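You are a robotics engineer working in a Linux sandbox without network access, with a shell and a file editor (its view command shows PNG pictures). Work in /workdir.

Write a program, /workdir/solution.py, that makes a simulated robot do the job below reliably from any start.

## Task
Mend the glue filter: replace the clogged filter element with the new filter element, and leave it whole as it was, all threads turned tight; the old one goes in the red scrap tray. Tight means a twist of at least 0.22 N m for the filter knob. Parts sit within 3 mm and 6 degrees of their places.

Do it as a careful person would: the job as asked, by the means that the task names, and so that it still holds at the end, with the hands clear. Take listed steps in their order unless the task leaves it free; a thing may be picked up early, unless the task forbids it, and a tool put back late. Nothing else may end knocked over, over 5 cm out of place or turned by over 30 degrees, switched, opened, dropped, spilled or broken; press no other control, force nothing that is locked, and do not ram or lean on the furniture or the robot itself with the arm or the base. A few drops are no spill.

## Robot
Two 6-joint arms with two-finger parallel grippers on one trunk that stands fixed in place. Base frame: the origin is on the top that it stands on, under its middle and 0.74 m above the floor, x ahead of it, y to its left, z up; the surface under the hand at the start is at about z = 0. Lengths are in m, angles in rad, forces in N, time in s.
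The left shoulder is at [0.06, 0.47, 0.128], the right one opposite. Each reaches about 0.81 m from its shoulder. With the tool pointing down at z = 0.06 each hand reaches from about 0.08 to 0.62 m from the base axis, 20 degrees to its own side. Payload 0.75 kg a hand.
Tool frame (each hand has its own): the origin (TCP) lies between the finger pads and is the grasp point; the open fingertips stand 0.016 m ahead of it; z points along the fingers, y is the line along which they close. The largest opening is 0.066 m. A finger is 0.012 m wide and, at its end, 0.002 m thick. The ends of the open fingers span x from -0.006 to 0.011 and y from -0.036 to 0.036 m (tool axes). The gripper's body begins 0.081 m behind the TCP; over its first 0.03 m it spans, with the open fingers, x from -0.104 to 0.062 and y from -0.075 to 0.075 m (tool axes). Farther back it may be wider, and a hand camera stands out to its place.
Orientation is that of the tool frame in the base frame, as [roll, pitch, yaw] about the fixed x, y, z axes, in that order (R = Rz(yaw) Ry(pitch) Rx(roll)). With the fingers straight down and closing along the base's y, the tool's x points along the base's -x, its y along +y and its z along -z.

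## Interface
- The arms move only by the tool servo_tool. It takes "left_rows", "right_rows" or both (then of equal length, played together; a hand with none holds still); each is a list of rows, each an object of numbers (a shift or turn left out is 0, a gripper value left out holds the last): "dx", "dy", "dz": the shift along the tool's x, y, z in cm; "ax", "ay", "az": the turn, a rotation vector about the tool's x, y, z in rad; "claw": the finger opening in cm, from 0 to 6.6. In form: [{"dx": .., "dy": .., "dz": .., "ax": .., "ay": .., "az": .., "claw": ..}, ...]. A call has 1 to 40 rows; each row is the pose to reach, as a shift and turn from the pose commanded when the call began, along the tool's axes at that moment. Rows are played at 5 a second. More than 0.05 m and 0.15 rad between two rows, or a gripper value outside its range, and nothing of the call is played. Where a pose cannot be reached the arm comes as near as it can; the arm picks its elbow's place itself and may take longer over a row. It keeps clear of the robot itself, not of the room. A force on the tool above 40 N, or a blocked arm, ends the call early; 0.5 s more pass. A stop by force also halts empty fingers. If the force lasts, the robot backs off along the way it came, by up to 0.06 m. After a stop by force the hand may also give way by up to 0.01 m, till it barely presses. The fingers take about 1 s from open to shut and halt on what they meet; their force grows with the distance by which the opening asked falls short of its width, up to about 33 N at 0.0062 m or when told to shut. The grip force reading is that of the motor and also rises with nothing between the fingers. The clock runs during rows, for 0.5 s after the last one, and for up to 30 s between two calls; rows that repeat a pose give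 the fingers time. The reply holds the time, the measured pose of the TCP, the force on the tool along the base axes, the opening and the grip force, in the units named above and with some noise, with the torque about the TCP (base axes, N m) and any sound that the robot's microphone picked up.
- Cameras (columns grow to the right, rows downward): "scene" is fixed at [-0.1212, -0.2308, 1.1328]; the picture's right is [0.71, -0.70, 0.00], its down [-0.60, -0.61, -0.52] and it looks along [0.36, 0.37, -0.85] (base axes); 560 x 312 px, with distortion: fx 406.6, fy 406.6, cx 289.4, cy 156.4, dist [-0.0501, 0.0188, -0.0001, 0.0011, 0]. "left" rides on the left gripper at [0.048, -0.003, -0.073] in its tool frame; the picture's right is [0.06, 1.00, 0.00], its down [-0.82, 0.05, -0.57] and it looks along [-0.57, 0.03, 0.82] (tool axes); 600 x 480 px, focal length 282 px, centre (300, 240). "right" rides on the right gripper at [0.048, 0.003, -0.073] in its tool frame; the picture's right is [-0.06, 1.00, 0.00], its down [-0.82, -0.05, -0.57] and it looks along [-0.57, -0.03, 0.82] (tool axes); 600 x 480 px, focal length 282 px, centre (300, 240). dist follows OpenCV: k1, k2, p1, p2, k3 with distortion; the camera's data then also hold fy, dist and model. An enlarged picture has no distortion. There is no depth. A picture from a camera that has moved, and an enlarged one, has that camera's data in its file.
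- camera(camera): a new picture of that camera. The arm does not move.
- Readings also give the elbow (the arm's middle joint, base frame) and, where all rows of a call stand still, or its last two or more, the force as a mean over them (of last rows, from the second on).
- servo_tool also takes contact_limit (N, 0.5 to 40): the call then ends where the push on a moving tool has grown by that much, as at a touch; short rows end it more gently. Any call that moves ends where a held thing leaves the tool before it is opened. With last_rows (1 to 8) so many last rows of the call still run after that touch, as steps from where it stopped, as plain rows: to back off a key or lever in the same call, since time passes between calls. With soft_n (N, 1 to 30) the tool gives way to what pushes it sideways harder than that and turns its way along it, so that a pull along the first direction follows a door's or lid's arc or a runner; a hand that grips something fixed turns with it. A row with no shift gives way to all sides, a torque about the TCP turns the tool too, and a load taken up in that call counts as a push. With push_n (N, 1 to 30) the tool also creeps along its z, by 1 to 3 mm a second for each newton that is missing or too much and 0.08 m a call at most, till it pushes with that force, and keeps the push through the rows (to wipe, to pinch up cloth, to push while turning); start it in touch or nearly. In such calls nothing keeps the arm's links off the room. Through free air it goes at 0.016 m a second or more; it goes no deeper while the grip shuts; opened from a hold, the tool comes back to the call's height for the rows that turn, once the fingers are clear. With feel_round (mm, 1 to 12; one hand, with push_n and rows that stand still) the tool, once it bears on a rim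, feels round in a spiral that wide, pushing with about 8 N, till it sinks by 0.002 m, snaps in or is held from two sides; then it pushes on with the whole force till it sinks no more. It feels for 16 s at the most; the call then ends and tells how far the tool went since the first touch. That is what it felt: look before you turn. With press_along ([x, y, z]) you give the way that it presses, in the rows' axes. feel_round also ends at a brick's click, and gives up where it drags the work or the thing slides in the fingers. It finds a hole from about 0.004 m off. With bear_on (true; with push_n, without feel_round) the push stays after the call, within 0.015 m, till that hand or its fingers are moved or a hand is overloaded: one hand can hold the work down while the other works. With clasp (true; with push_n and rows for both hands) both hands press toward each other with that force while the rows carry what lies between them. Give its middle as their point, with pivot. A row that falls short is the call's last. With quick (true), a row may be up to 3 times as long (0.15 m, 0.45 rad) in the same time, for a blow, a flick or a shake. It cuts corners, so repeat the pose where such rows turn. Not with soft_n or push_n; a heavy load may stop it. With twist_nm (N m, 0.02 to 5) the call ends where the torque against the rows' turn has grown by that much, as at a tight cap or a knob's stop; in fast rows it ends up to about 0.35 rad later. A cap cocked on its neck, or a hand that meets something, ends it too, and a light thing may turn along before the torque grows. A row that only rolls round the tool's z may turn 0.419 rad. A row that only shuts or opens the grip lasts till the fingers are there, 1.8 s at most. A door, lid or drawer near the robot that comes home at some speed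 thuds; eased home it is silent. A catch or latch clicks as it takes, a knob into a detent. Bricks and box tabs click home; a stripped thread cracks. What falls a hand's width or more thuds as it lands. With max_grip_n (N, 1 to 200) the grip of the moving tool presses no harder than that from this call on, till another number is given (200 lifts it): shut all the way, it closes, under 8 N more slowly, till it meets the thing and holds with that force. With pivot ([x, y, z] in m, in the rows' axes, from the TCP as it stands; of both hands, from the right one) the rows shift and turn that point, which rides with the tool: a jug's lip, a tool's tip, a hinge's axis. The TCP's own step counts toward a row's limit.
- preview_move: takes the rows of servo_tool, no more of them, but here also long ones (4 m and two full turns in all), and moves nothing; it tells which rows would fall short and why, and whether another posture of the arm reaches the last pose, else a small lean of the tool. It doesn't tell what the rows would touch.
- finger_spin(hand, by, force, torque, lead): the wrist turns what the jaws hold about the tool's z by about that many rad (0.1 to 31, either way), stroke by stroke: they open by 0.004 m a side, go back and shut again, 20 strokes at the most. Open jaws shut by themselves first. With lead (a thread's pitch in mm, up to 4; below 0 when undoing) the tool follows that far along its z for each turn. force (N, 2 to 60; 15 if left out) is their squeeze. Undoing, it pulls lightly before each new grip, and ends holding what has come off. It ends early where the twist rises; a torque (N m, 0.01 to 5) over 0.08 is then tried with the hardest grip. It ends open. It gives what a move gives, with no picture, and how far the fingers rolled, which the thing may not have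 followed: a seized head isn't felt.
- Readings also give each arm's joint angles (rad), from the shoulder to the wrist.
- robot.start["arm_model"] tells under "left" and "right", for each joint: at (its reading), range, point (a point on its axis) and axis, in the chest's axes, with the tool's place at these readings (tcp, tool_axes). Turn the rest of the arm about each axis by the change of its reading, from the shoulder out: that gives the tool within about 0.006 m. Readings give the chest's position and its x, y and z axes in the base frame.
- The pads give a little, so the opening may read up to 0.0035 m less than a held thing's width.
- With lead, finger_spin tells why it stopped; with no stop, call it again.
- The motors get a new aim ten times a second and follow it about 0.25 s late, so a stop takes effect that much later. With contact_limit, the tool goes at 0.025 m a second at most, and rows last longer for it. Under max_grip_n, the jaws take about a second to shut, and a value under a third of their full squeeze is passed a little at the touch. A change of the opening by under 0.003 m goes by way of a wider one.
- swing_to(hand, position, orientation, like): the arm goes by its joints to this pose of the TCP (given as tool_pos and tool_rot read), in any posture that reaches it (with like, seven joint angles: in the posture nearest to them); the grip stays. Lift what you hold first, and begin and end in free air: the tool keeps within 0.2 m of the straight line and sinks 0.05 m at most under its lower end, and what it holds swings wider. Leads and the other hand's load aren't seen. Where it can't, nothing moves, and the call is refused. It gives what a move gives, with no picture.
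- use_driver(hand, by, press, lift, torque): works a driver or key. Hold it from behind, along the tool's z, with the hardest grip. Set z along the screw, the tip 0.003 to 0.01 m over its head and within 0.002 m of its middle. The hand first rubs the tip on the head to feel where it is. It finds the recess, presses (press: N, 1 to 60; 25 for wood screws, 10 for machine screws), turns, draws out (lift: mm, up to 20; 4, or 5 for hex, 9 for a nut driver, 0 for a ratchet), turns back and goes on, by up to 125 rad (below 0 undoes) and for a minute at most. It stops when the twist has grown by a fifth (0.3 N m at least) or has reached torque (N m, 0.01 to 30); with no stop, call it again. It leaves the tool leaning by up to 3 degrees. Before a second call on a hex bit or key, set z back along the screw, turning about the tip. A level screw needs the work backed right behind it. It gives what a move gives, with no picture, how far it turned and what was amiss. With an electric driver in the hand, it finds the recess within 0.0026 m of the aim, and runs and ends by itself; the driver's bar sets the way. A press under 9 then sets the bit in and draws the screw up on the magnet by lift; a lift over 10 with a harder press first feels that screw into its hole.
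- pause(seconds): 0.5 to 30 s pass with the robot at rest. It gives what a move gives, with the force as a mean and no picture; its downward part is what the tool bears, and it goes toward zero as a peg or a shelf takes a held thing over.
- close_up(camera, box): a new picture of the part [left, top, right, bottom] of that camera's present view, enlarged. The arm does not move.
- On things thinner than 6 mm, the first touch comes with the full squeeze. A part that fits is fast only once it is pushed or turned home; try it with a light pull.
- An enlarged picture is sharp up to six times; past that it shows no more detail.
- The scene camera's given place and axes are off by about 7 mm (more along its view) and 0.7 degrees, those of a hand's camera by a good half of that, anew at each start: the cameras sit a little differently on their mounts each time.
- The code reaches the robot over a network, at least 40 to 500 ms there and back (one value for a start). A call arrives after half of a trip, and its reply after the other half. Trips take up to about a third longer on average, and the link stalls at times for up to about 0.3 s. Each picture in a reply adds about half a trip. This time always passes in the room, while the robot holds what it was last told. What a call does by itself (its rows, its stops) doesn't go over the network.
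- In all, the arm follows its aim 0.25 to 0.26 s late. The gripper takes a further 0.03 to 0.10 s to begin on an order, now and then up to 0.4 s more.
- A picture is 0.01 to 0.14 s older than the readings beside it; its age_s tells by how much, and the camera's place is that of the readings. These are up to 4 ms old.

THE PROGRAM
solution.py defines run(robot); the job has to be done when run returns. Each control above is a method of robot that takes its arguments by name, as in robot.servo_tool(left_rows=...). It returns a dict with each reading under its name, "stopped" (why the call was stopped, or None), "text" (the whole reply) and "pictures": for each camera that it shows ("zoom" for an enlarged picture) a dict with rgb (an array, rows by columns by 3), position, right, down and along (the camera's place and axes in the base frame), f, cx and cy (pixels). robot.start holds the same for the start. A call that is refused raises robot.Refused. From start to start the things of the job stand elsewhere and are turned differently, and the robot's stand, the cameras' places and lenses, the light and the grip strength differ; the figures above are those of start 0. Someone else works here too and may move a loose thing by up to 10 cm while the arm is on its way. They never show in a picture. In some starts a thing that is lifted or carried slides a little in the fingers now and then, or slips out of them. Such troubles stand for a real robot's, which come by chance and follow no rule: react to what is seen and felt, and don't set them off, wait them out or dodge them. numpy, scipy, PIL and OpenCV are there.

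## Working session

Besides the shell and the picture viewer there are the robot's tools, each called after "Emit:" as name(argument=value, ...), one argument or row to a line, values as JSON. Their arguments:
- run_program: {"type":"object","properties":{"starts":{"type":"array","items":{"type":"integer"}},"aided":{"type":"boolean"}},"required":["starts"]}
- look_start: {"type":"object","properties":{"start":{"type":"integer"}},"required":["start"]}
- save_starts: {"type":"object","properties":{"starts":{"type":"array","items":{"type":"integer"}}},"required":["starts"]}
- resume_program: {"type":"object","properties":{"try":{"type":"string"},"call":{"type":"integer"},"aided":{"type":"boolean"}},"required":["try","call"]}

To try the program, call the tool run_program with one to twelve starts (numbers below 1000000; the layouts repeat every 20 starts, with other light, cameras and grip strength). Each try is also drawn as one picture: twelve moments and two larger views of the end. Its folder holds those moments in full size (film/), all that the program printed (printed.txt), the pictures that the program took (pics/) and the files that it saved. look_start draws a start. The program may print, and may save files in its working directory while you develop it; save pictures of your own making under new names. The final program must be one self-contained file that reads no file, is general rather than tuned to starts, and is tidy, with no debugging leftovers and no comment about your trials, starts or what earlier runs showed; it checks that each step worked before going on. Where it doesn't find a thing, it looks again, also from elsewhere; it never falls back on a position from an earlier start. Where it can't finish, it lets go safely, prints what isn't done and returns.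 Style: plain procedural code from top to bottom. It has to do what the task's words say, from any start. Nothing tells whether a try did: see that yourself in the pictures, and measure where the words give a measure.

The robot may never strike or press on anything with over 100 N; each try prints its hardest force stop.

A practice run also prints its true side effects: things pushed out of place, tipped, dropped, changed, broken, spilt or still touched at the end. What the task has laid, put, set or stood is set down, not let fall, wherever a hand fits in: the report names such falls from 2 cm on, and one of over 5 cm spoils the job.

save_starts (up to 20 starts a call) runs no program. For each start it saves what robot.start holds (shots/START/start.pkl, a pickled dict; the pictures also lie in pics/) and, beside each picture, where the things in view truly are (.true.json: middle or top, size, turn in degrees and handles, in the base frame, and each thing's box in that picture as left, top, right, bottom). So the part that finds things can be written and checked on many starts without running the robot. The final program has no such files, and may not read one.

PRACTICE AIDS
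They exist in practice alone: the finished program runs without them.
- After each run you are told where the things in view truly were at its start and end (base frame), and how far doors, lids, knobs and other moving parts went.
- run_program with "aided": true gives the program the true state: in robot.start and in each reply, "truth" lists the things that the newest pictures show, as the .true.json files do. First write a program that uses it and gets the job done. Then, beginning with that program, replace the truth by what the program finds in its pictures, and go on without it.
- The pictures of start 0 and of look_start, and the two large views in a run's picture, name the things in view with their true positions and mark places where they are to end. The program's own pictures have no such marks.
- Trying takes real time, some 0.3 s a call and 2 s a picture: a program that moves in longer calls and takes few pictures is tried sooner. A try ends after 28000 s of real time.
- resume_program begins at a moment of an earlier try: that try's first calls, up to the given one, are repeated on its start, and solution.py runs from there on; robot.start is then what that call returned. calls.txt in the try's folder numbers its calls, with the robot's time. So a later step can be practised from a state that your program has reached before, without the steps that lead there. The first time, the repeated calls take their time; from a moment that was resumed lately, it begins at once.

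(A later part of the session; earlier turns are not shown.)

```bash
cd /workdir && grep -v "guess\|stock" runs/050_start175/log.txt | grep -n -B22 -A8 "has shifted" | cut -c1-200; echo; grep -v "guess\|stock" runs/050_start178/log.txt | grep -B8 -A14 "has left" | cut -c1-200
```

```text
163-  see #252 disc on table foot [44.1 78.5  0.4] moved [0.5 0.9 0.4] tilt [0.2 0.2] share 0.99 TRUE [0.055, 0.081, 0.007] foot [0.0, 0.014] tilt 0
164-   hover left t 576.9 miss [ 0.6 -1.  26.4] deg [-0.2  0.1 -0.1] F [-0.3, -0.3, -0.7]
165-   down left t 579.8 miss [1.4 0.8 0.2] deg [ 0.3 -0.2  0.4] F [0.4, 3.0, -1.1]
166-   settled left t 582.0 miss [-0.4  0.5  0.7] deg [ 0.2  0.3 -0.1] F [0.4, -1.4, 1.3]
167-grip left t 583.5 p [45.8 82.4 22.4] tilt [-10.91 -22.49] w 18.6 g 22.4 F [-0.3, 2.4, 0.1] M [-0.14, -0.05, 0.08] 
168-  see #257 disc held foot [43.9 78.4  0.3] moved [-0.  -0.2  0.3] tilt [1.1 2.7] share 1.00 TRUE [0.055, 0.081, 0.007] foot [0.0, 0.014] tilt 0
169-  hold [ 5.7  0.1 21.9] [-22.3  -0.4]
170-lifted left t 585.7 p [45.7 81.6 37.9] tilt [-11.07 -22.48] w 18.6 g 22.6 F [0.4, -2.4, -0.2] M [0.14, 0.08, -0.05] 
171-  see #260 disc held foot [134.8  15.9 168.5] moved [-0.4  0.9 -0.3] tilt [ 0.5 -2. ] share 1.00 TRUE [0.148, 0.02, 0.176] foot [0.167, 0.184] tilt 3
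172-  hold [ 6.7 -0.1 21.8] [-24.1  -0.3]
173-  see #262 disc held foot [135.   13.9 170.7] moved [ 0.6 -0.1  0.2] tilt [0.3 0.1] share 1.00 TRUE [0.148, 0.018, 0.178] foot [0.17, 0.185] tilt 1
174-  hold [ 6.4  0.5 21.7] [-24.2  -0.3]
175-   before left t 594.4 miss [-1.  -0.8 -1. ] deg [0.  0.2 0. ] F [0.2, -1.9, -0.8]
176-   settled left t 598.8 miss [-0.4  0.1 -0.2] deg [ 0.2  0.1 -0.3] F [-0.2, 2.2, -2.4]
177-   through left t 601.1 miss [ 0.1 -0.8  2.2] deg [ 0.1  0.1 -0.2] F [0.9, 2.3, 0.1]
178-  see #267 disc held foot [134.4  14.1 155.4] moved [-0.7  0.   0.2] tilt [ 0.2 -1.1] share 1.00 TRUE [0.148, 0.019, 0.162] foot [0.154, 0.17] tilt 2
179-  hold [ 6.4 -0.2 21.5] [-25.1  -0.4]
180-   before left t 603.0 miss [ 0.1 -0.2  1.1] deg [-0.2 -0.1  0.3] F [-0.3, 1.8, -2.2]
181-   settled left t 603.0 miss [ 0.1 -0.2  1.1] deg [-0.2 -0.1  0.3] F [-0.3, 1.8, -2.2]
182-   through left t 605.4 miss [ 0.3 -0.4  2.4] deg [-0.3 -0.1  0.4] F [0.5, 1.5, -1.4]
183-  see #270 disc held foot [135.5  13.8 155.5] moved [-0.2  0.9  0.1] tilt [ 1.2 -5.5] share 1.00 TRUE [0.149, 0.018, 0.162] foot [0.153, 0.172] tilt 7
184-  hold [ 7.1 -0.3 21. ] [-30.3  -0.1]
185:Trouble: the disc has shifted in the fingers
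186-  see #273 disc held foot [ 50.8 182.7 120.4] moved [-0.1  0.6 -0.2] tilt [0.7 0.2] share 1.00 TRUE [0.06, 0.185, 0.127] foot [0.12, 0.135] tilt 2
187-  hold [ 7.7 -0.1 20.8] [-30.5   0.2]
188-  bare 1005 1005 0
189-   brought down left t 620.2 miss [-0.5 -1.1  0.4] deg [-0.2  0.1 -0.4] F [-0.4, -0.9, 1.6]
190-  see #278 disc on table foot [ 41.1 209.2   0.1] moved [ 0.2 -0.1  0.1] tilt [0.  0.2] share 1.00 TRUE [0.05, 0.211, 0.007] foot [0.0, 0.014] tilt 0
191-  see #282 disc on table foot [ 41.6 208.5  -0.1] moved [ 0.1  0.  -0.1] tilt [-0.1  0. ] share 1.00 TRUE [0.05, 0.211, 0.007] foot [0.0, 0.014] tilt 0
192-   hover left t 632.6 miss [ 0.3 -1.  25.7] deg [ 0.2 -0.1 -0.2] F [-0.4, -0.9, -0.1]
193-   down left t 635.5 miss [ 0.   0.  -0.4] deg [ 0.2 -0.4 -0. ] F [-1.1, 0.1, -0.4]

  see #307 washer held foot [ 73.4 163.7  -0.4] moved [ 0.1 -0.3 -0.4] tilt [0.5 2. ] share 0.96 TRUE [0.072, 0.165, 0.003] foot [0.0, 0.005] tilt 0
  hold [ 2.2  0.2 17.4] [2.2 0. ]
lifted left t 666.2 p [ 72.8 163.6  31.8] tilt [0.19 0.14] w 22.6 g 17.4 F [0.3, 0.1, -0.8] M [0.13, -0.01, -0.03] 
  see #310 washer held foot [149.2  19.  165.8] moved [-0.  -0.6 -0.5] tilt [0.2 1.3] share 1.00 TRUE [0.148, 0.021, 0.169] foot [0.166, 0.173] tilt 2
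  hold [ 1.6  0.1 17.9] [3.6 0.4]
  see #312 washer held foot [149.5  18.  169.1] moved [-0.3 -0.3 -0.2] tilt [0.2 0.3] share 1.00 TRUE [0.149, 0.02, 0.173] foot [0.169, 0.176] tilt 4
  hold [ 1.3 -0.3 18.1] [3.9 0.6]
   ! left 674.6 stopped in row 5 (left hand): the held thing left the tool; the commanded pose is now the measured one []
Trouble: the washer has left the fingers
  see #318 washer missing foot [148.6  18.9 139.4] moved [-0.2  0.8 -8.6] tilt [-0.   0.1] share 1.00 TRUE [0.148, 0.02, 0.141] foot [0.139, 0.144] tilt 0
== putting on the washer: call 318
  see #322 knob on table foot [109.  201.2  -0.4] moved [-0.4  0.4 -0.4] tilt [ 0. -0.] share 0.99 TRUE [0.107, 0.203, 0.012] foot [0.0, 0.023] tilt 0
   hover left t 691.1 miss [-0.4 -0.9 29.9] deg [-0.2 -0.1 -0.2] F [-0.2, -0.6, 0.1]
   down left t 693.8 miss [0.1 0.5 0.7] deg [-0.1 -0.1 -0.2] F [-0.9, -0.8, -0.1]
   settled left t 693.8 miss [0.1 0.5 0.7] deg [-0.1 -0.1 -0.2] F [-0.9, -0.8, -0.1]
grip left t 695.0 p [109.1 201.6  28.5] tilt [-0.02 -0.14] w 34.3 g 33.5 F [-0.6, -0.5, 0.0] M [0.04, -0.04, 0.0] 
  see #326 knob held foot [109.2 201.6   0.2] moved [0.  0.5 0.2] tilt [ 0.8 -0.9] share 0.98 TRUE [0.108, 0.203, 0.012] foot [0.0, 0.023] tilt 0
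  hold [ 0.1  0.1 28.3] [-1.1  0.6]
lifted left t 697.3 p [109.2 203.4  42.5] tilt [0.03 0.04] w 34.3 g 32.8 F [-0.4, 0.9, -0.3] M [-0.14, -0.05, -0.03] 
  see #329 knob held foot [149.   18.4 171.2] moved [ 0.1 -1.4 -1.5] tilt [ 0.1 -0.2] share 1.00 TRUE [0.148, 0.02, 0.184] foot [0.172, 0.196] tilt 1
  hold [-1.3 -0.1 29.8] [-1.   0.7]
  see #331 knob held foot [148.9  17.8 170.2] moved [0.1 0.3 0.3] tilt [0.1 0. ] share 1.00 TRUE [0.148, 0.02, 0.183] foot [0.171, 0.195] tilt 1
  hold [-1.   0.1 29.5] [-1.1  0.8]
```

```bash
cd /workdir && for r in runs/050_*; do grep "^tighten" $r/log.txt | tail -2 | awk '{printf "%s ", $0}' | grep -o "M \[[^]]*\]" | tr '\n' ' '; echo; done; cat runs/050_start178/printed.txt | head; ls runs/050_start178
```

```text
M [-0.24, -0.12, 0.54] M [-0.3, -0.13, 0.52] 
M [0.27, 0.07, 0.49] M [0.44, 0.05, 0.41] 
M [0.37, 0.16, 0.45] M [0.16, -0.02, 0.44] 
M [0.26, -0.01, 0.43] M [0.2, -0.04, 0.41] 
M [0.1, -0.07, 0.51] M [0.2, -0.01, 0.48] 
M [0.0, -0.07, 0.45] M [0.11, 0.1, 0.45] 
M [0.09, 0.08, 0.4] M [-0.07, 0.06, 0.38] 
M [-0.05, 0.01, 0.42] M [-0.34, 0.1, 0.43] 
M [0.15, 0.03, 0.38] M [0.03, 0.06, 0.39] 
M [-0.01, 0.09, 0.4] M [-0.08, 0.02, 0.39] 
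#313    ! left 674.6 stopped in row 5 (left hand): the held thing left the tool; the commanded pose is now the measured one []
#314 Trouble: the washer has left the fingers
#414 The filter has its new element and is tight; the old one is in the tray.
calls.txt
film
film.png
log.txt
pics
printed.txt
solution.py
state_118.pkl
state_131.pkl
state_146.pkl
state_159.pkl
state_172.pkl
state_185.pkl
state_211.pkl
state_237.pkl
state_262.pkl
state_300.pkl
state_318.pkl
state_338.pkl
state_410.pkl
state_414.pkl
state_52.pkl
trace.pkl
```

Emit:
run_program(
  starts=[180,181,182,183,184,185,186,187,188,189,190,191],
  aided=true,
)

```text
start 180: the program ran to its end; ended at 904 s after 415 calls; force stops 0; side effects: none; picture: runs/051_start180/film.png
truly, at the start (base frame, m): new filter element middle [0.262, 0.026, 0.03], turned -3.0 degrees; filter housing middle [0.148, 0.02, 0.087], turned -90.0 degrees; filter knob middle [0.148, 0.02, 0.155], turned -90.0 degrees; red scrap tray top [0.248, 0.3, 0.004], turned -90.0 degrees; red scrap tray middle [0.248, 0.3, 0.018], turned -90.0 degrees; leaflet middle [0.435, -0.025, 0.133], turned -90.0 degrees
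truly, at the end (base frame, m): filter housing middle [0.147, 0.019, 0.087], turned -90.0 degrees; filter knob middle [0.148, 0.02, 0.155], turned 162.0 degrees; clogged filter element middle [0.248, 0.296, 0.034], turned -54.0 degrees; red scrap tray top [0.248, 0.3, 0.004], turned -90.0 degrees; red scrap tray middle [0.248, 0.3, 0.018], turned -90.0 degrees
#414 The filter has its new element and is tight; the old one is in the tray.

start 181: the program ran to its end; ended at 965 s after 446 calls; force stops 0; side effects: none; picture: runs/051_start181/film.png
truly, at the start (base frame, m): new filter element middle [0.107, -0.147, 0.03], turned -156.0 degrees; filter housing middle [0.148, 0.02, 0.087], turned -90.0 degrees; filter knob middle [0.148, 0.02, 0.155], turned -90.0 degrees; red scrap tray top [0.248, 0.3, 0.004], turned -90.0 degrees; red scrap tray middle [0.248, 0.3, 0.018], turned -90.0 degrees; leaflet middle [0.433, -0.09, 0.133], turned -75.0 degrees
truly, at the end (base frame, m): filter housing middle [0.148, 0.02, 0.087], turned -89.0 degrees; filter knob middle [0.148, 0.02, 0.155], turned 147.0 degrees; clogged filter element middle [0.244, 0.303, 0.034], turned -54.0 degrees; red scrap tray top [0.248, 0.3, 0.004], turned -90.0 degrees; red scrap tray middle [0.248, 0.3, 0.018], turned -90.0 degrees; leaflet middle [0.433, -0.09, 0.133], turned -75.0 degrees
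#256 Trouble: the disc is not where it was
#445 The filter has its new element and is tight; the old one is in the tray.

start 182: the program ran to its end; ended at 884 s after 430 calls; force stops 0; side effects: none; picture: runs/051_start182/film.png
truly, at the start (base frame, m): new filter element middle [0.262, -0.022, 0.03], turned 98.0 degrees; filter housing middle [0.148, 0.02, 0.087], turned -90.0 degrees; fibre washer middle [0.148, 0.02, 0.141], turned -90.0 degrees; filter knob middle [0.148, 0.02, 0.155], turned -90.0 degrees; red scrap tray top [0.248, 0.3, 0.004], turned -90.0 degrees; red scrap tray middle [0.248, 0.3, 0.018], turned -90.0 degrees
truly, at the end (base frame, m): filter housing middle [0.148, 0.02, 0.087], turned -90.0 degrees; fibre washer middle [0.148, 0.02, 0.141], turned -69.0 degrees; filter knob middle [0.148, 0.02, 0.155], turned 142.0 degrees; clogged filter element middle [0.246, 0.3, 0.034], turned -53.0 degrees; red scrap tray middle [0.248, 0.3, 0.018], turned -90.0 degrees
#429 The filter has its new element and is tight; the old one is in the tray.

start 183: the program ran to its end; ended at 1009 s after 449 calls; force stops 0; side effects: none; picture: runs/051_start183/film.png
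truly, at the start (base frame, m): new filter element middle [0.263, 0.131, 0.03], turned -152.0 degrees; filter housing middle [0.148, 0.07, 0.087], turned -90.0 degrees; filter knob middle [0.148, 0.07, 0.155], turned -90.0 degrees; red scrap tray top [0.248, 0.35, 0.004], turned -90.0 degrees; red scrap tray middle [0.248, 0.35, 0.018], turned -90.0 degrees; leaflet middle [0.465, 0.161, 0.133], turned -100.0 degrees
truly, at the end (base frame, m): filter housing middle [0.148, 0.069, 0.087], turned 23.0 degrees; filter knob middle [0.148, 0.07, 0.155], turned 176.0 degrees; clogged filter element middle [0.248, 0.348, 0.034], turned -47.0 degrees; red scrap tray middle [0.248, 0.35, 0.018], turned -90.0 degrees; leaflet middle [0.465, 0.161, 0.133], turned -100.0 degrees
#185    ! left 451.2 stopped in row 7 (left hand): the force on the tool changed by as much as was asked; the commanded pose now lies on the row's line, as
#191 Trouble: the new element is not where it was
#238    ! left 581.6 stopped in row 10 (left hand): the held thing left the tool; the commanded pose is now the measured one ['heard: thud']
#239 Trouble: the gasket has left the fingers
#448 The filter has its new element and is tight; the old one is in the tray.

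start 184: the program ran to its end; ended at 887 s after 410 calls; force stops 0; side effects: none; picture: runs/051_start184/film.png
truly, at the start (base frame, m): new filter element middle [0.252, 0.031, 0.03], turned -153.0 degrees; filter housing middle [0.148, 0.02, 0.087], turned -90.0 degrees; fibre washer middle [0.148, 0.02, 0.141], turned -90.0 degrees; filter knob middle [0.148, 0.02, 0.155], turned -90.0 degrees; red scrap tray top [0.248, 0.3, 0.004], turned -90.0 degrees; red scrap tray middle [0.248, 0.3, 0.018], turned -90.0 degrees
truly, at the end (base frame, m): filter housing middle [0.148, 0.019, 0.087], turned -90.0 degrees; fibre washer middle [0.148, 0.021, 0.141], turned -92.0 degrees; filter knob middle [0.148, 0.02, 0.155], turned 159.0 degrees; clogged filter element middle [0.244, 0.299, 0.034], turned -51.0 degrees; red scrap tray middle [0.248, 0.3, 0.018], turned -90.0 degrees
#184    ! left 444.8 stopped in row 9 (left hand): the force on the tool changed by as much as was asked; the commanded pose now lies on the row's line, as
#409 The filter has its new element and is tight; the old one is in the tray.

start 185: the program ran to its end; ended at 909 s after 480 calls; force stops 0; side effects: none; picture: runs/051_start185/film.png
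truly, at the start (base frame, m): new filter element middle [0.218, 0.114, 0.03], turned 170.0 degrees; filter housing middle [0.102, 0.03, 0.087], turned 90.0 degrees; filter knob middle [0.102, 0.03, 0.155], turned 90.0 degrees; red scrap tray top [0.002, -0.25, 0.004], turned 90.0 degrees; red scrap tray middle [0.002, -0.25, 0.018], turned 90.0 degrees
truly, at the end (base frame, m): filter housing middle [0.102, 0.031, 0.087], turned 20.0 degrees; fibre washer middle [0.102, 0.03, 0.141], turned 139.0 degrees; filter knob middle [0.102, 0.03, 0.155], turned 64.0 degrees; clogged filter element middle [0.0, -0.24, 0.034], turned 111.0 degrees; red scrap tray top [0.002, -0.25, 0.004], turned 90.0 degrees; red scrap tray middle [0.002, -0.25, 0.018], turned 90.0 degrees
#478 The filter has its new element and is tight; the old one is in the tray.

start 186: the program ran to its end; ended at 879 s after 427 calls; force stops 0; side effects: none; picture: runs/051_start186/film.png
truly, at the start (base frame, m): new filter element middle [0.198, -0.09, 0.03], turned -125.0 degrees; filter housing middle [0.148, 0.07, 0.087], turned -90.0 degrees; filter knob middle [0.148, 0.07, 0.155], turned -90.0 degrees; red scrap tray top [0.248, 0.35, 0.004], turned -90.0 degrees; red scrap tray middle [0.248, 0.35, 0.018], turned -90.0 degrees
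truly, at the end (base frame, m): filter housing middle [0.148, 0.069, 0.087], turned -90.0 degrees; filter knob middle [0.148, 0.07, 0.155], turned 160.0 degrees; clogged filter element middle [0.248, 0.349, 0.034], turned -46.0 degrees; red scrap tray top [0.248, 0.35, 0.004], turned -90.0 degrees; red scrap tray middle [0.248, 0.35, 0.018], turned -90.0 degrees
#177    ! left 391.8 stopped in row 7 (left hand): the force on the tool changed by as much as was asked; the commanded pose now lies on the row's line, as
#183 Trouble: the new element is not where it was
#426 The filter has its new element and is tight; the old one is in the tray.

start 187: the program ran to its end; ended at 1007 s after 431 calls; force stops 0; side effects: none; picture: runs/051_start187/film.png
truly, at the start (base frame, m): new filter element middle [0.11, -0.205, 0.03], turned -155.0 degrees; filter housing middle [0.148, 0.02, 0.087], turned -90.0 degrees; filter knob middle [0.148, 0.02, 0.155], turned -90.0 degrees; red scrap tray top [0.248, 0.3, 0.004], turned -90.0 degrees; leaflet middle [0.458, 0.057, 0.133], turned -99.0 degrees; red scrap tray middle [0.248, 0.3, 0.018], turned -90.0 degrees
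truly, at the end (base frame, m): filter housing middle [0.148, 0.02, 0.087], turned -90.0 degrees; fibre washer middle [0.148, 0.02, 0.141], turned -92.0 degrees; filter knob middle [0.148, 0.02, 0.155], turned 177.0 degrees; clogged filter element middle [0.252, 0.295, 0.034], turned -54.0 degrees; red scrap tray top [0.248, 0.3, 0.004], turned -90.0 degrees; red scrap tray middle [0.248, 0.3, 0.018], turned -90.0 degrees
#430 The filter has its new element and is tight; the old one is in the tray.

start 188: the program ran to its end; ended at 779 s after 389 calls; force stops 0; side effects: none; picture: runs/051_start188/film.png
truly, at the start (base frame, m): new filter element middle [0.239, -0.012, 0.03], turned -77.0 degrees; filter housing middle [0.148, 0.02, 0.087], turned -90.0 degrees; fibre washer middle [0.148, 0.02, 0.141], turned -90.0 degrees; filter knob middle [0.148, 0.02, 0.155], turned -90.0 degrees; red scrap tray top [0.248, 0.3, 0.004], turned -90.0 degrees; red scrap tray middle [0.248, 0.3, 0.018], turned -90.0 degrees; leaflet middle [0.477, 0.133, 0.133], turned -98.0 degrees
truly, at the end (base frame, m): filter housing middle [0.148, 0.02, 0.087], turned -90.0 degrees; fibre washer middle [0.148, 0.02, 0.141], turned -127.0 degrees; filter knob middle [0.148, 0.02, 0.155], turned 152.0 degrees; clogged filter element middle [0.248, 0.299, 0.034], turned -52.0 degrees; red scrap tray top [0.248, 0.3, 0.004], turned -90.0 degrees; red scrap tray middle [0.248, 0.3, 0.018], turned -90.0 degrees; leaflet middle [0.477, 0.133, 0.133], turned -98.0 degrees
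#388 The filter has its new element and is tight; the old one is in the tray.

start 189: the program ran to its end; ended at 1008 s after 465 calls; force stops 0; side effects: none; picture: runs/051_start189/film.png
truly, at the start (base frame, m): new filter element middle [0.238, 0.086, 0.03], turned 150.0 degrees; filter housing middle [0.102, 0.03, 0.087], turned 90.0 degrees; filter knob middle [0.102, 0.03, 0.155], turned 90.0 degrees; red scrap tray top [0.002, -0.25, 0.004], turned 90.0 degrees; red scrap tray middle [0.002, -0.25, 0.018], turned 90.0 degrees
truly, at the end (base frame, m): filter housing middle [0.102, 0.031, 0.087], turned 20.0 degrees; fibre washer middle [0.102, 0.03, 0.141], turned 134.0 degrees; filter knob middle [0.102, 0.03, 0.155], turned -56.0 degrees; clogged filter element middle [0.0, -0.24, 0.034], turned 111.0 degrees; red scrap tray top [0.002, -0.25, 0.004], turned 90.0 degrees
#464 The filter has its new element and is tight; the old one is in the tray.

start 190: the program ran to its end; ended at 893 s after 425 calls; force stops 0; side effects: none; picture: runs/051_start190/film.png
truly, at the start (base frame, m): new filter element middle [0.054, -0.165, 0.03], turned -135.0 degrees; filter housing middle [0.148, 0.02, 0.087], turned -90.0 degrees; filter knob middle [0.148, 0.02, 0.155], turned -90.0 degrees; red scrap tray top [0.248, 0.3, 0.004], turned -90.0 degrees; red scrap tray middle [0.248, 0.3, 0.018], turned -90.0 degrees; leaflet middle [0.398, -0.048, 0.133], turned -97.0 degrees
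truly, at the end (base frame, m): filter housing middle [0.148, 0.02, 0.087], turned -90.0 degrees; filter knob middle [0.148, 0.02, 0.155], turned 169.0 degrees; clogged filter element middle [0.248, 0.299, 0.034], turned -53.0 degrees; red scrap tray top [0.248, 0.3, 0.004], turned -90.0 degrees; red scrap tray middle [0.248, 0.3, 0.018], turned -90.0 degrees
#424 The filter has its new element and is tight; the old one is in the tray.

start 191: the program ran to its end; ended at 937 s after 431 calls; force stops 0; side effects: none; picture: runs/051_start191/film.png
truly, at the start (base frame, m): new filter element middle [0.209, -0.196, 0.03], turned -21.0 degrees; filter housing middle [0.148, 0.02, 0.087], turned -90.0 degrees; filter knob middle [0.148, 0.02, 0.155], turned -90.0 degrees; red scrap tray top [0.248, 0.3, 0.004], turned -90.0 degrees; red scrap tray middle [0.248, 0.3, 0.018], turned -90.0 degrees; leaflet middle [0.501, -0.07, 0.133], turned -91.0 degrees
truly, at the end (base frame, m): filter housing middle [0.148, 0.021, 0.087], turned -89.0 degrees; filter knob middle [0.148, 0.02, 0.155], turned 147.0 degrees; clogged filter element middle [0.241, 0.301, 0.034], turned -51.0 degrees; red scrap tray top [0.248, 0.3, 0.004], turned -90.0 degrees; red scrap tray middle [0.248, 0.3, 0.018], turned -90.0 degrees
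#430 The filter has its new element and is tight; the old one is in the tray.
```

View /workdir/runs/051_start185/film.png

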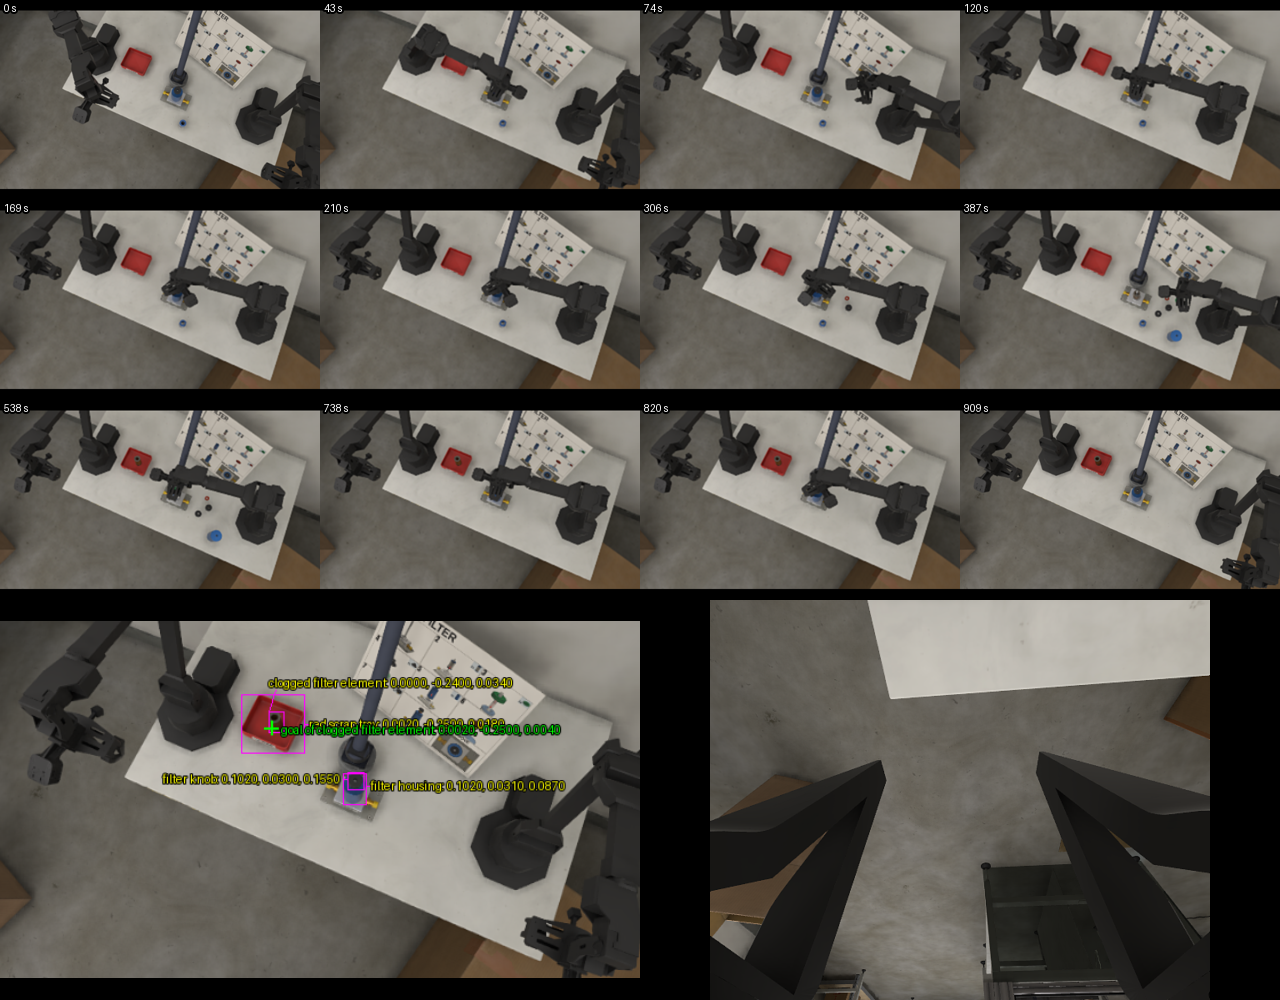

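```bash
cd /workdir && grep "^grip\|==\|brought down\|no room" runs/051_start185/log.txt | cut -c1-150
```

```text
== ready: call 46
   brought down left t 262.8 miss [0.  0.8 0.4] deg [-0.  -0.1  0.1] F [0.1, -0.5, -1.4]
== taking off the knob: call 148
grip left t 280.2 p [ 98.3  23.2 154.9] tilt [0.03 0.14] w 22.7 g 19.2 F [-0.4, -4.7, 2.2] M [0.11, 0.02, -0.02] 
   brought down left t 294.2 miss [-0.8  0.6 -0.3] deg [-0.   0.2  0.3] F [0.5, -0.9, 1.6]
== taking off the washer: call 163
grip left t 313.5 p [101.1  24.9  89.7] tilt [ 0.2  -0.07] w 52.9 g 33.2 F [0.3, 1.1, 0.6] M [-0.03, 0.03, -0.01] 
   brought down left t 332.2 miss [-0.2 -0.7  1.4] deg [ 0.2 -0.1  0.1] F [1.0, 1.2, 4.9]
== taking off the housing: call 176
grip left t 347.9 p [ 99.1  23.3 132.7] tilt [ 0.1  -0.14] w 18.7 g 22.9 F [0.5, 1.4, -0.7] M [-0.14, -0.01, -0.05] 
   brought down left t 362.1 miss [-0.4 -1.2  1. ] deg [ 0.1 -0.1 -0.2] F [0.0, -0.1, -0.7]
== taking off the disc: call 189
grip left t 377.0 p [ 97.8  23.5 123.6] tilt [-0.07  0.01] w 32.8 g 12.0 F [-0.4, -1.9, 0.7] M [0.02, 0.01, 0.01] 
   brought down left t 392.5 miss [ 0.1 -1.1  0.2] deg [-0.2 -0.1 -0.1] F [0.5, 2.0, 3.9]
== taking off the gasket: call 202
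grip right t 422.9 p [ 97.5  28.8 100.5] tilt [-0.06  0.08] w 32.0 g 15.6 F [0.7, 3.8, 1.5] M [-0.11, 0.09, -0.03] 
   brought down right t 438.8 miss [-0.9  0.   1.7] deg [0.4 0.  0.1] F [0.1, -2.4, 3.4]
== putting the old element in the tray: call 218
grip left t 468.9 p [215.8 106.   57.9] tilt [ 0.22 -0.39] w 32.0 g 15.9 F [0.7, -2.1, -0.9] M [0.09, 0.07, 0.01] 
   brought down left t 501.8 miss [-0.  -0.5 -0.4] deg [ 0.  -0.1 -0. ] F [0.0, 1.0, -1.7]
== putting on the new element: call 248
grip left t 518.2 p [ 47.7 247.4  20.6] tilt [-0.27 -0.06] w 32.8 g 15.5 F [0.0, 1.7, 0.8] M [-0.06, -0.02, -0.06] 
   brought down left t 544.5 miss [-0.3  0.9 -0.1] deg [-0.3  0.1 -0.2] F [-0.8, 1.5, -0.8]
== putting on the gasket: call 271
grip left t 561.2 p [134.1 165.7  21.4] tilt [ 0.12 -0.05] w 19.1 g 22.3 F [0.8, 0.5, 0.0] M [-0.15, 0.04, 0.01] 
   brought down left t 580.0 miss [ 0.2 -0.2 -0.7] deg [ 0. -0. -0.] F [0.1, -3.0, 3.7]
== putting on the disc: call 291
grip left t 597.8 p [217.4 272.   54.6] tilt [0.01 0.02] w 52.9 g 32.7 F [1.3, -0.8, -0.2] M [0.04, 0.13, 0.02] 
   brought down left t 647.7 miss [-0.3  0.8  0.2] deg [-0.1  0.1  0.1] F [-0.4, 2.4, -3.4]
== putting on the housing: call 326
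grip left t 668.6 p [ 31.5 180.5  17.2] tilt [-0.01  0.06] w 22.7 g 18.8 F [-0.8, -2.1, -0.5] M [0.06, -0.01, 0.04] 
   brought down left t 705.8 miss [-0.5 -0.2 -0.5] deg [ 0.2 -0.1  0.1] F [0.7, -2.9, 1.8]
== putting on the washer: call 356
grip left t 722.5 p [ 82.9 205.   28.9] tilt [-0.12  0.12] w 33.8 g 32.4 F [0.3, -2.9, 1.8] M [0.16, 0.04, -0.01] 
   brought down left t 737.8 miss [ 0.2 -0.5 -0.5] deg [-0.2  0.1 -0. ] F [-0.1, -0.7, -1.1]
== putting on the knob: call 376
== tightening the knob: call 473
== a last look into the tray: call 478
```

Emit:
run_program(
  starts=[192,193,194,195,196,197,198,199,150,151,152,153],
  aided=true,
)

```text
start 192: the program ran to its end; ended at 921 s after 441 calls; force stops 0; side effects: none; picture: runs/052_start192/film.png
truly, at the start (base frame, m): new filter element middle [0.098, -0.131, 0.03], turned 96.0 degrees; filter housing middle [0.148, 0.02, 0.087], turned -90.0 degrees; filter knob middle [0.148, 0.02, 0.155], turned -90.0 degrees; red scrap tray top [0.248, 0.3, 0.004], turned -90.0 degrees; red scrap tray middle [0.248, 0.3, 0.018], turned -90.0 degrees; leaflet middle [0.44, -0.019, 0.133], turned -94.0 degrees
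truly, at the end (base frame, m): filter housing middle [0.148, 0.02, 0.087], turned -90.0 degrees; filter knob middle [0.148, 0.02, 0.155], turned 115.0 degrees; clogged filter element middle [0.243, 0.3, 0.034], turned -52.0 degrees; red scrap tray top [0.248, 0.3, 0.004], turned -90.0 degrees; red scrap tray middle [0.248, 0.3, 0.018], turned -90.0 degrees
#192    ! left 445.7 stopped in row 6 (left hand): the force on the tool changed by as much as was asked; the commanded pose now lies on the row's line, as
#440 The filter has its new element and is tight; the old one is in the tray.

start 193: the program ran to its end; ended at 799 s after 405 calls; force stops 0; side effects: none; picture: runs/052_start193/film.png
truly, at the start (base frame, m): new filter element middle [0.245, 0.086, 0.03], turned 99.0 degrees; filter housing middle [0.148, 0.02, 0.087], turned -90.0 degrees; filter knob middle [0.148, 0.02, 0.155], turned -90.0 degrees; red scrap tray top [0.248, 0.3, 0.004], turned -90.0 degrees; red scrap tray middle [0.248, 0.3, 0.018], turned -90.0 degrees
truly, at the end (base frame, m): filter housing middle [0.148, 0.02, 0.087], turned -90.0 degrees; filter knob middle [0.148, 0.02, 0.155], turned 159.0 degrees; clogged filter element middle [0.245, 0.3, 0.034], turned -54.0 degrees; red scrap tray top [0.248, 0.3, 0.004], turned -90.0 degrees; red scrap tray middle [0.248, 0.3, 0.018], turned -90.0 degrees
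#404 The filter has its new element and is tight; the old one is in the tray.

start 194: the program ran to its end; ended at 878 s after 418 calls; force stops 0; side effects: none; picture: runs/052_start194/film.png
truly, at the start (base frame, m): new filter element middle [0.291, 0.023, 0.03], turned 38.0 degrees; filter housing middle [0.148, 0.02, 0.087], turned -90.0 degrees; filter knob middle [0.148, 0.02, 0.155], turned -90.0 degrees; red scrap tray top [0.248, 0.3, 0.004], turned -90.0 degrees; red scrap tray middle [0.248, 0.3, 0.018], turned -90.0 degrees
truly, at the end (base frame, m): filter housing middle [0.148, 0.02, 0.087], turned -90.0 degrees; filter knob middle [0.148, 0.02, 0.155], turned 136.0 degrees; clogged filter element middle [0.246, 0.299, 0.034], turned -54.0 degrees; red scrap tray top [0.248, 0.3, 0.004], turned -90.0 degrees; red scrap tray middle [0.248, 0.3, 0.018], turned -90.0 degrees
#417 The filter has its new element and is tight; the old one is in the tray.

start 195: the program ran to its end; ended at 913 s after 400 calls; force stops 0; side effects: none; picture: runs/052_start195/film.png
truly, at the start (base frame, m): new filter element middle [0.292, -0.32, 0.03], turned -49.0 degrees; filter housing middle [0.148, 0.02, 0.087], turned -90.0 degrees; filter knob middle [0.148, 0.02, 0.155], turned -90.0 degrees; red scrap tray top [0.248, 0.3, 0.004], turned -90.0 degrees; leaflet middle [0.48, 0.144, 0.133], turned -105.0 degrees; red scrap tray middle [0.248, 0.3, 0.018], turned -90.0 degrees
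truly, at the end (base frame, m): filter housing middle [0.148, 0.019, 0.087], turned -90.0 degrees; filter knob middle [0.148, 0.02, 0.155], turned 179.0 degrees; clogged filter element middle [0.247, 0.299, 0.034], turned -54.0 degrees; red scrap tray top [0.248, 0.3, 0.004], turned -90.0 degrees; red scrap tray middle [0.248, 0.3, 0.018], turned -90.0 degrees; leaflet middle [0.48, 0.144, 0.133], turned -105.0 degrees
#141    ! left 355.3 stopped in row 7 (left hand): the force on the tool changed by as much as was asked; the commanded pose now lies on the row's line, as
#399 The filter has its new element and is tight; the old one is in the tray.

start 196: the program ran to its end; ended at 982 s after 469 calls; force stops 0; side effects: none; picture: runs/052_start196/film.png
truly, at the start (base frame, m): new filter element middle [0.129, -0.149, 0.03], turned -164.0 degrees; filter housing middle [0.148, 0.02, 0.087], turned -90.0 degrees; filter knob middle [0.148, 0.02, 0.155], turned -90.0 degrees; red scrap tray top [0.248, 0.3, 0.004], turned -90.0 degrees; red scrap tray middle [0.248, 0.3, 0.018], turned -90.0 degrees; leaflet middle [0.433, -0.033, 0.133], turned -92.0 degrees
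truly, at the end (base frame, m): filter housing middle [0.148, 0.021, 0.087], turned -158.0 degrees; filter knob middle [0.148, 0.02, 0.155], turned 161.0 degrees; clogged filter element middle [0.247, 0.298, 0.034], turned -54.0 degrees; red scrap tray top [0.248, 0.3, 0.004], turned -90.0 degrees; red scrap tray middle [0.248, 0.3, 0.018], turned -90.0 degrees
#182    ! left 432.8 stopped in row 8 (left hand): the force on the tool changed by as much as was asked; the commanded pose now lies on the row's line, as
#258 Trouble: the gasket does not go over the rod
#468 The filter has its new element and is tight; the old one is in the tray.

start 197: the program ran to its end; ended at 879 s after 417 calls; force stops 0; side effects: none; picture: runs/052_start197/film.png
truly, at the start (base frame, m): new filter element middle [0.09, -0.184, 0.03], turned -88.0 degrees; filter housing middle [0.148, -0.03, 0.087], turned -90.0 degrees; filter knob middle [0.148, -0.03, 0.155], turned -90.0 degrees; red scrap tray top [0.248, 0.25, 0.004], turned -90.0 degrees; leaflet middle [0.393, -0.114, 0.133], turned -99.0 degrees; red scrap tray middle [0.248, 0.25, 0.018], turned -90.0 degrees
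truly, at the end (base frame, m): filter housing middle [0.148, -0.031, 0.087], turned -91.0 degrees; filter knob middle [0.148, -0.03, 0.155], turned 168.0 degrees; clogged filter element middle [0.249, 0.248, 0.034], turned -58.0 degrees; red scrap tray top [0.248, 0.25, 0.004], turned -90.0 degrees; red scrap tray middle [0.248, 0.25, 0.018], turned -90.0 degrees; leaflet middle [0.393, -0.114, 0.133], turned -99.0 degrees
#184    ! left 440.3 stopped in row 8 (left hand): the force on the tool changed by as much as was asked; the commanded pose now lies on the row's line, as
#416 The filter has its new element and is tight; the old one is in the tray.

start 198: the program ran to its end; ended at 968 s after 461 calls; force stops 0; side effects: none; picture: runs/052_start198/film.png
truly, at the start (base frame, m): new filter element middle [0.168, -0.152, 0.03], turned -47.0 degrees; filter housing middle [0.148, 0.02, 0.087], turned -90.0 degrees; filter knob middle [0.148, 0.02, 0.155], turned -90.0 degrees; red scrap tray top [0.248, 0.3, 0.004], turned -90.0 degrees; leaflet middle [0.44, 0.04, 0.133], turned -87.0 degrees; red scrap tray middle [0.248, 0.3, 0.018], turned -90.0 degrees
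truly, at the end (base frame, m): filter housing middle [0.148, 0.02, 0.087], turned -90.0 degrees; filter knob middle [0.148, 0.02, 0.155], turned 74.0 degrees; clogged filter element middle [0.242, 0.301, 0.034], turned -53.0 degrees; red scrap tray top [0.248, 0.3, 0.004], turned -90.0 degrees; red scrap tray middle [0.248, 0.3, 0.018], turned -90.0 degrees
#460 The filter has its new element and is tight; the old one is in the tray.

start 199: the program ran to its end; ended at 834 s after 402 calls; force stops 0; side effects: none; picture: runs/052_start199/film.png
truly, at the start (base frame, m): new filter element middle [0.287, 0.016, 0.03], turned 85.0 degrees; filter housing middle [0.148, 0.02, 0.087], turned -90.0 degrees; filter knob middle [0.148, 0.02, 0.155], turned -90.0 degrees; red scrap tray top [0.248, 0.3, 0.004], turned -90.0 degrees; red scrap tray middle [0.248, 0.3, 0.018], turned -90.0 degrees; leaflet middle [0.501, 0.083, 0.133], turned -88.0 degrees
truly, at the end (base frame, m): filter housing middle [0.148, 0.02, 0.087], turned -90.0 degrees; filter knob middle [0.148, 0.02, 0.155], turned 160.0 degrees; clogged filter element middle [0.239, 0.304, 0.034], turned -54.0 degrees; red scrap tray top [0.248, 0.3, 0.004], turned -90.0 degrees; red scrap tray middle [0.248, 0.3, 0.018], turned -90.0 degrees
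#401 The filter has its new element and is tight; the old one is in the tray.

start 150: the program ran to its end; ended at 862 s after 417 calls; force stops 0; side effects: none; picture: runs/052_start150/film.png
truly, at the start (base frame, m): new filter element middle [0.054, -0.165, 0.03], turned -135.0 degrees; filter housing middle [0.148, 0.02, 0.087], turned -90.0 degrees; filter knob middle [0.148, 0.02, 0.155], turned -90.0 degrees; red scrap tray top [0.248, 0.3, 0.004], turned -90.0 degrees; red scrap tray middle [0.248, 0.3, 0.018], turned -90.0 degrees; leaflet middle [0.398, -0.048, 0.133], turned -97.0 degrees
truly, at the end (base frame, m): filter housing middle [0.148, 0.02, 0.087], turned -90.0 degrees; filter knob middle [0.148, 0.02, 0.155], turned 175.0 degrees; clogged filter element middle [0.246, 0.3, 0.034], turned -53.0 degrees; red scrap tray top [0.248, 0.3, 0.004], turned -90.0 degrees; red scrap tray middle [0.248, 0.3, 0.018], turned -90.0 degrees
#416 The filter has its new element and is tight; the old one is in the tray.

start 151: the program ran to its end; ended at 848 s after 405 calls; force stops 0; side effects: none; picture: runs/052_start151/film.png
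truly, at the start (base frame, m): new filter element middle [0.209, -0.196, 0.03], turned -21.0 degrees; filter housing middle [0.148, 0.02, 0.087], turned -90.0 degrees; filter knob middle [0.148, 0.02, 0.155], turned -90.0 degrees; red scrap tray top [0.248, 0.3, 0.004], turned -90.0 degrees; red scrap tray middle [0.248, 0.3, 0.018], turned -90.0 degrees; leaflet middle [0.501, -0.07, 0.133], turned -91.0 degrees
truly, at the end (base frame, m): filter housing middle [0.148, 0.02, 0.087], turned -44.0 degrees; filter knob middle [0.148, 0.02, 0.155], turned 101.0 degrees; clogged filter element middle [0.246, 0.298, 0.034], turned -53.0 degrees; red scrap tray top [0.248, 0.3, 0.004], turned -90.0 degrees; red scrap tray middle [0.248, 0.3, 0.018], turned -90.0 degrees
#188    ! left 436.3 stopped in row 7 (left hand): the force on the tool changed by as much as was asked; the commanded pose now lies on the row's line, as
#404 The filter has its new element and is tight; the old one is in the tray.

start 152: the program ran to its end; ended at 905 s after 413 calls; force stops 0; side effects: none; picture: runs/052_start152/film.png
truly, at the start (base frame, m): new filter element middle [0.098, -0.131, 0.03], turned 96.0 degrees; filter housing middle [0.148, 0.02, 0.087], turned -90.0 degrees; filter knob middle [0.148, 0.02, 0.155], turned -90.0 degrees; red scrap tray top [0.248, 0.3, 0.004], turned -90.0 degrees; red scrap tray middle [0.248, 0.3, 0.018], turned -90.0 degrees; leaflet middle [0.44, -0.019, 0.133], turned -94.0 degrees
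truly, at the end (base frame, m): filter housing middle [0.148, 0.021, 0.087], turned -90.0 degrees; filter knob middle [0.148, 0.02, 0.155], turned 152.0 degrees; clogged filter element middle [0.243, 0.303, 0.034], turned -53.0 degrees; red scrap tray top [0.248, 0.3, 0.004], turned -90.0 degrees; red scrap tray middle [0.248, 0.3, 0.018], turned -90.0 degrees
#169    ! left 407.9 stopped in row 10 (left hand): the held thing left the tool; the commanded pose is now the measured one ['heard: thud']
#170 Trouble: the gasket has left the fingers
#187    ! left 455.8 stopped in row 7 (left hand): the force on the tool changed by as much as was asked; the commanded pose now lies on the row's line, as
#412 The filter has its new element and is tight; the old one is in the tray.

start 153: the program ran to its end; ended at 729 s after 308 calls; force stops 0; side effects: ft gasket is still touched; picture: runs/052_start153/film.png
truly, at the start (base frame, m): new filter element middle [0.245, 0.086, 0.03], turned 99.0 degrees; filter housing middle [0.148, 0.02, 0.087], turned -90.0 degrees; filter knob middle [0.148, 0.02, 0.155], turned -90.0 degrees; red scrap tray top [0.248, 0.3, 0.004], turned -90.0 degrees; red scrap tray middle [0.248, 0.3, 0.018], turned -90.0 degrees
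truly, at the end (base frame, m): new filter element middle [0.148, 0.02, 0.073], turned 86.0 degrees; element gasket middle [0.059, -0.002, 0.016], turned -3.0 degrees; end disc middle [0.157, 0.164, 0.007], turned -38.0 degrees; filter housing middle [-0.012, 0.273, 0.052], turned -121.0 degrees; fibre washer middle [0.072, 0.164, 0.003], turned -123.0 degrees; filter knob middle [0.109, 0.201, 0.012], turned -167.0 degrees; clogged filter element middle [0.242, 0.301, 0.034], turned -54.0 degrees; red scrap tray middle [0.248, 0.3, 0.018], turned -90.0 degrees
#185    ! left 441.3 stopped in row 7 (left hand): the force on the tool changed by as much as was asked; the commanded pose now lies on the row's line, as
#227    ! left 523.9 stopped in row 19 (left hand): the held thing left the tool; the commanded pose is now the measured one ['heard: thud, thud']
#228 Trouble: the gasket has left the fingers
#244 Trouble: no arm can take the gasket where it is
#262 Trouble: no arm can take the gasket where it is
#267 Trouble: no arm can take the gasket where it is
#272 Trouble: no arm can take the gasket where it is
#277 Trouble: no arm can take the gasket where it is
#282 Trouble: no arm can take the gasket where it is
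#287 Trouble: no arm can take the gasket where it is
#292 Trouble: no arm can take the gasket where it is
#297 Trouble: no arm can take the gasket where it is
#302 Trouble: no arm can take the gasket where it is
#307 Trouble: no arm can take the gasket where it is
#307 Stopped, as it went wrong too often with the gasket. Not done: putting on the gasket, putting on the disc, putting on the housing, putting on the wash
```

```bash
cd /workdir && grep -v "guess\|stock" runs/052_start153/log.txt | grep -A22 "has left" | cut -c1-200; cat t_pic2.py | head -40; grep -n "==" runs/052_start153/log.txt
```

```text
Trouble: the gasket has left the fingers
  see #232 gasket missing foot [147.2  19.4 101. ] moved [  0.   0. -29.] tilt [0. 0.] share 0.00 TRUE [0.06, -0.003, 0.017] foot [-0.005, 0.039] tilt 91
  see #235 gasket missing foot [58.5 -9.  10.9] moved [ 0.3 -0.9  6.9] tilt [ 2.7 57.1] share 0.59 TRUE [0.06, -0.003, 0.017] foot [-0.005, 0.039] tilt 91
  see #238 gasket missing foot [59.6 -4.7 14.7] moved [0.9 0.3 3.5] tilt [ 4.  57.2] share 0.38 TRUE [0.06, -0.003, 0.017] foot [-0.005, 0.039] tilt 91
  see #242 gasket missing foot [65.2  4.  27. ] moved [12.1 12.1 23. ] tilt [ -2.2 -57.2] share 0.70 TRUE [0.06, -0.003, 0.017] foot [-0.005, 0.038] tilt 91
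  see #244 gasket missing foot [59.3 -4.  27.5] moved [-5.8 -4.   0.8] tilt [ 3.1 43.9] share 0.55 TRUE [0.06, -0.003, 0.017] foot [-0.005, 0.038] tilt 91
Trouble: no arm can take the gasket where it is
  see #248 gasket missing foot [ 56.8 -10.5  43.6] moved [ -5.3 -11.8  39.6] tilt [ 4.2 57.1] share 0.63 TRUE [0.06, -0.003, 0.017] foot [-0.005, 0.038] tilt 91
  see #250 gasket missing foot [59.6  1.1 20.8] moved [  2.5   7.6 -22.9] tilt [ -5.  -57.1] share 0.44 TRUE [0.06, -0.003, 0.017] foot [-0.005, 0.038] tilt 91
  see #253 gasket missing foot [60.4 -5.6 18.1] moved [ 4.  -6.9 14.1] tilt [ 4.8 57.1] share 0.72 TRUE [0.06, -0.003, 0.017] foot [-0.005, 0.038] tilt 91
  see #255 gasket missing foot [59.5 -4.3 13.9] moved [-1.3 -2.7 -4. ] tilt [ 4.  57.2] share 0.42 TRUE [0.06, -0.003, 0.017] foot [-0.005, 0.038] tilt 91
  see #259 gasket missing foot [59.4 -0.2 14.1] moved [ 0.3  9.5 10.1] tilt [ -2.5 -57.2] share 0.63 TRUE [0.06, -0.003, 0.017] foot [-0.005, 0.038] tilt 91
  see #262 gasket missing foot [57.1 -1.2 29.3] moved [-2.1  3.  15.3] tilt [ -4.1 -57.1] share 0.65 TRUE [0.059, -0.002, 0.016] foot [-0.005, 0.037] tilt 90
Trouble: no arm can take the gasket where it is
  see #265 gasket missing foot [57.1 -0.7 35. ] moved [-4.7 -2.7 31. ] tilt [ -4.2 -57.1] share 0.65 TRUE [0.059, -0.002, 0.016] foot [-0.005, 0.037] tilt 90
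  see #267 gasket missing foot [57.5 -0.8 27.8] moved [ 0.6  4.  -7.2] tilt [ -4.2 -57.1] share 0.67 TRUE [0.059, -0.002, 0.016] foot [-0.005, 0.037] tilt 90
Trouble: no arm can take the gasket where it is
  see #270 gasket missing foot [56.9 -1.2 37.7] moved [-4.5 -2.9 33.7] tilt [ -4.2 -57.1] share 0.65 TRUE [0.059, -0.002, 0.016] foot [-0.005, 0.037] tilt 90
  see #272 gasket missing foot [57.6 -5.7 18.9] moved [  1.   -0.5 -18.8] tilt [ 5.1 57.1] share 0.68 TRUE [0.059, -0.002, 0.016] foot [-0.005, 0.037] tilt 90
Trouble: no arm can take the gasket where it is
  see #275 gasket missing foot [56.7 -0.6 36.8] moved [-4.8 -2.6 32.8] tilt [ -4.2 -57.1] share 0.63 TRUE [0.059, -0.002, 0.016] foot [-0.005, 0.037] tilt 90
  see #277 gasket missing foot [57.6 -5.4 18.1] moved [  1.2  -0.8 -18.7] tilt [ 5.  57.1] share 0.69 TRUE [0.059, -0.002, 0.016] foot [-0.005, 0.037] tilt 90
Trouble: no arm can take the gasket where it is
from lib import *
import builtins, sys; print=builtins.print
ims=[]
for spec in sys.argv[1:]:
    run,calls=spec.split(':'); d=load(run); arms={s:dict(a) for s,a in d['arms'].items()}
    for p in d['pics']:
        if str(p.get('call')) in calls.split(','):
            v=revive(arms[p['side']],p); im=show(v)
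            if 'found' in p and p['found'][2]>0: im=draw(v,dict(PARTS[p['part']],name=p['part']),*p['found'][:2])
            cv2.putText(im,"%s #%s"%(run,p.get('call','')),(5,20),0,0.7,(255,255,0),2); ims.append(im)
mont(ims,'v/a.png',3,0.8); print(len(ims))
10:== ready: call 52
40:== taking off the knob: call 118
54:== taking off the washer: call 131
87:== taking off the housing: call 145
101:== taking off the disc: call 159
115:== taking off the gasket: call 175
131:== putting the old element in the tray: call 189
161:== putting on the new element: call 217
```

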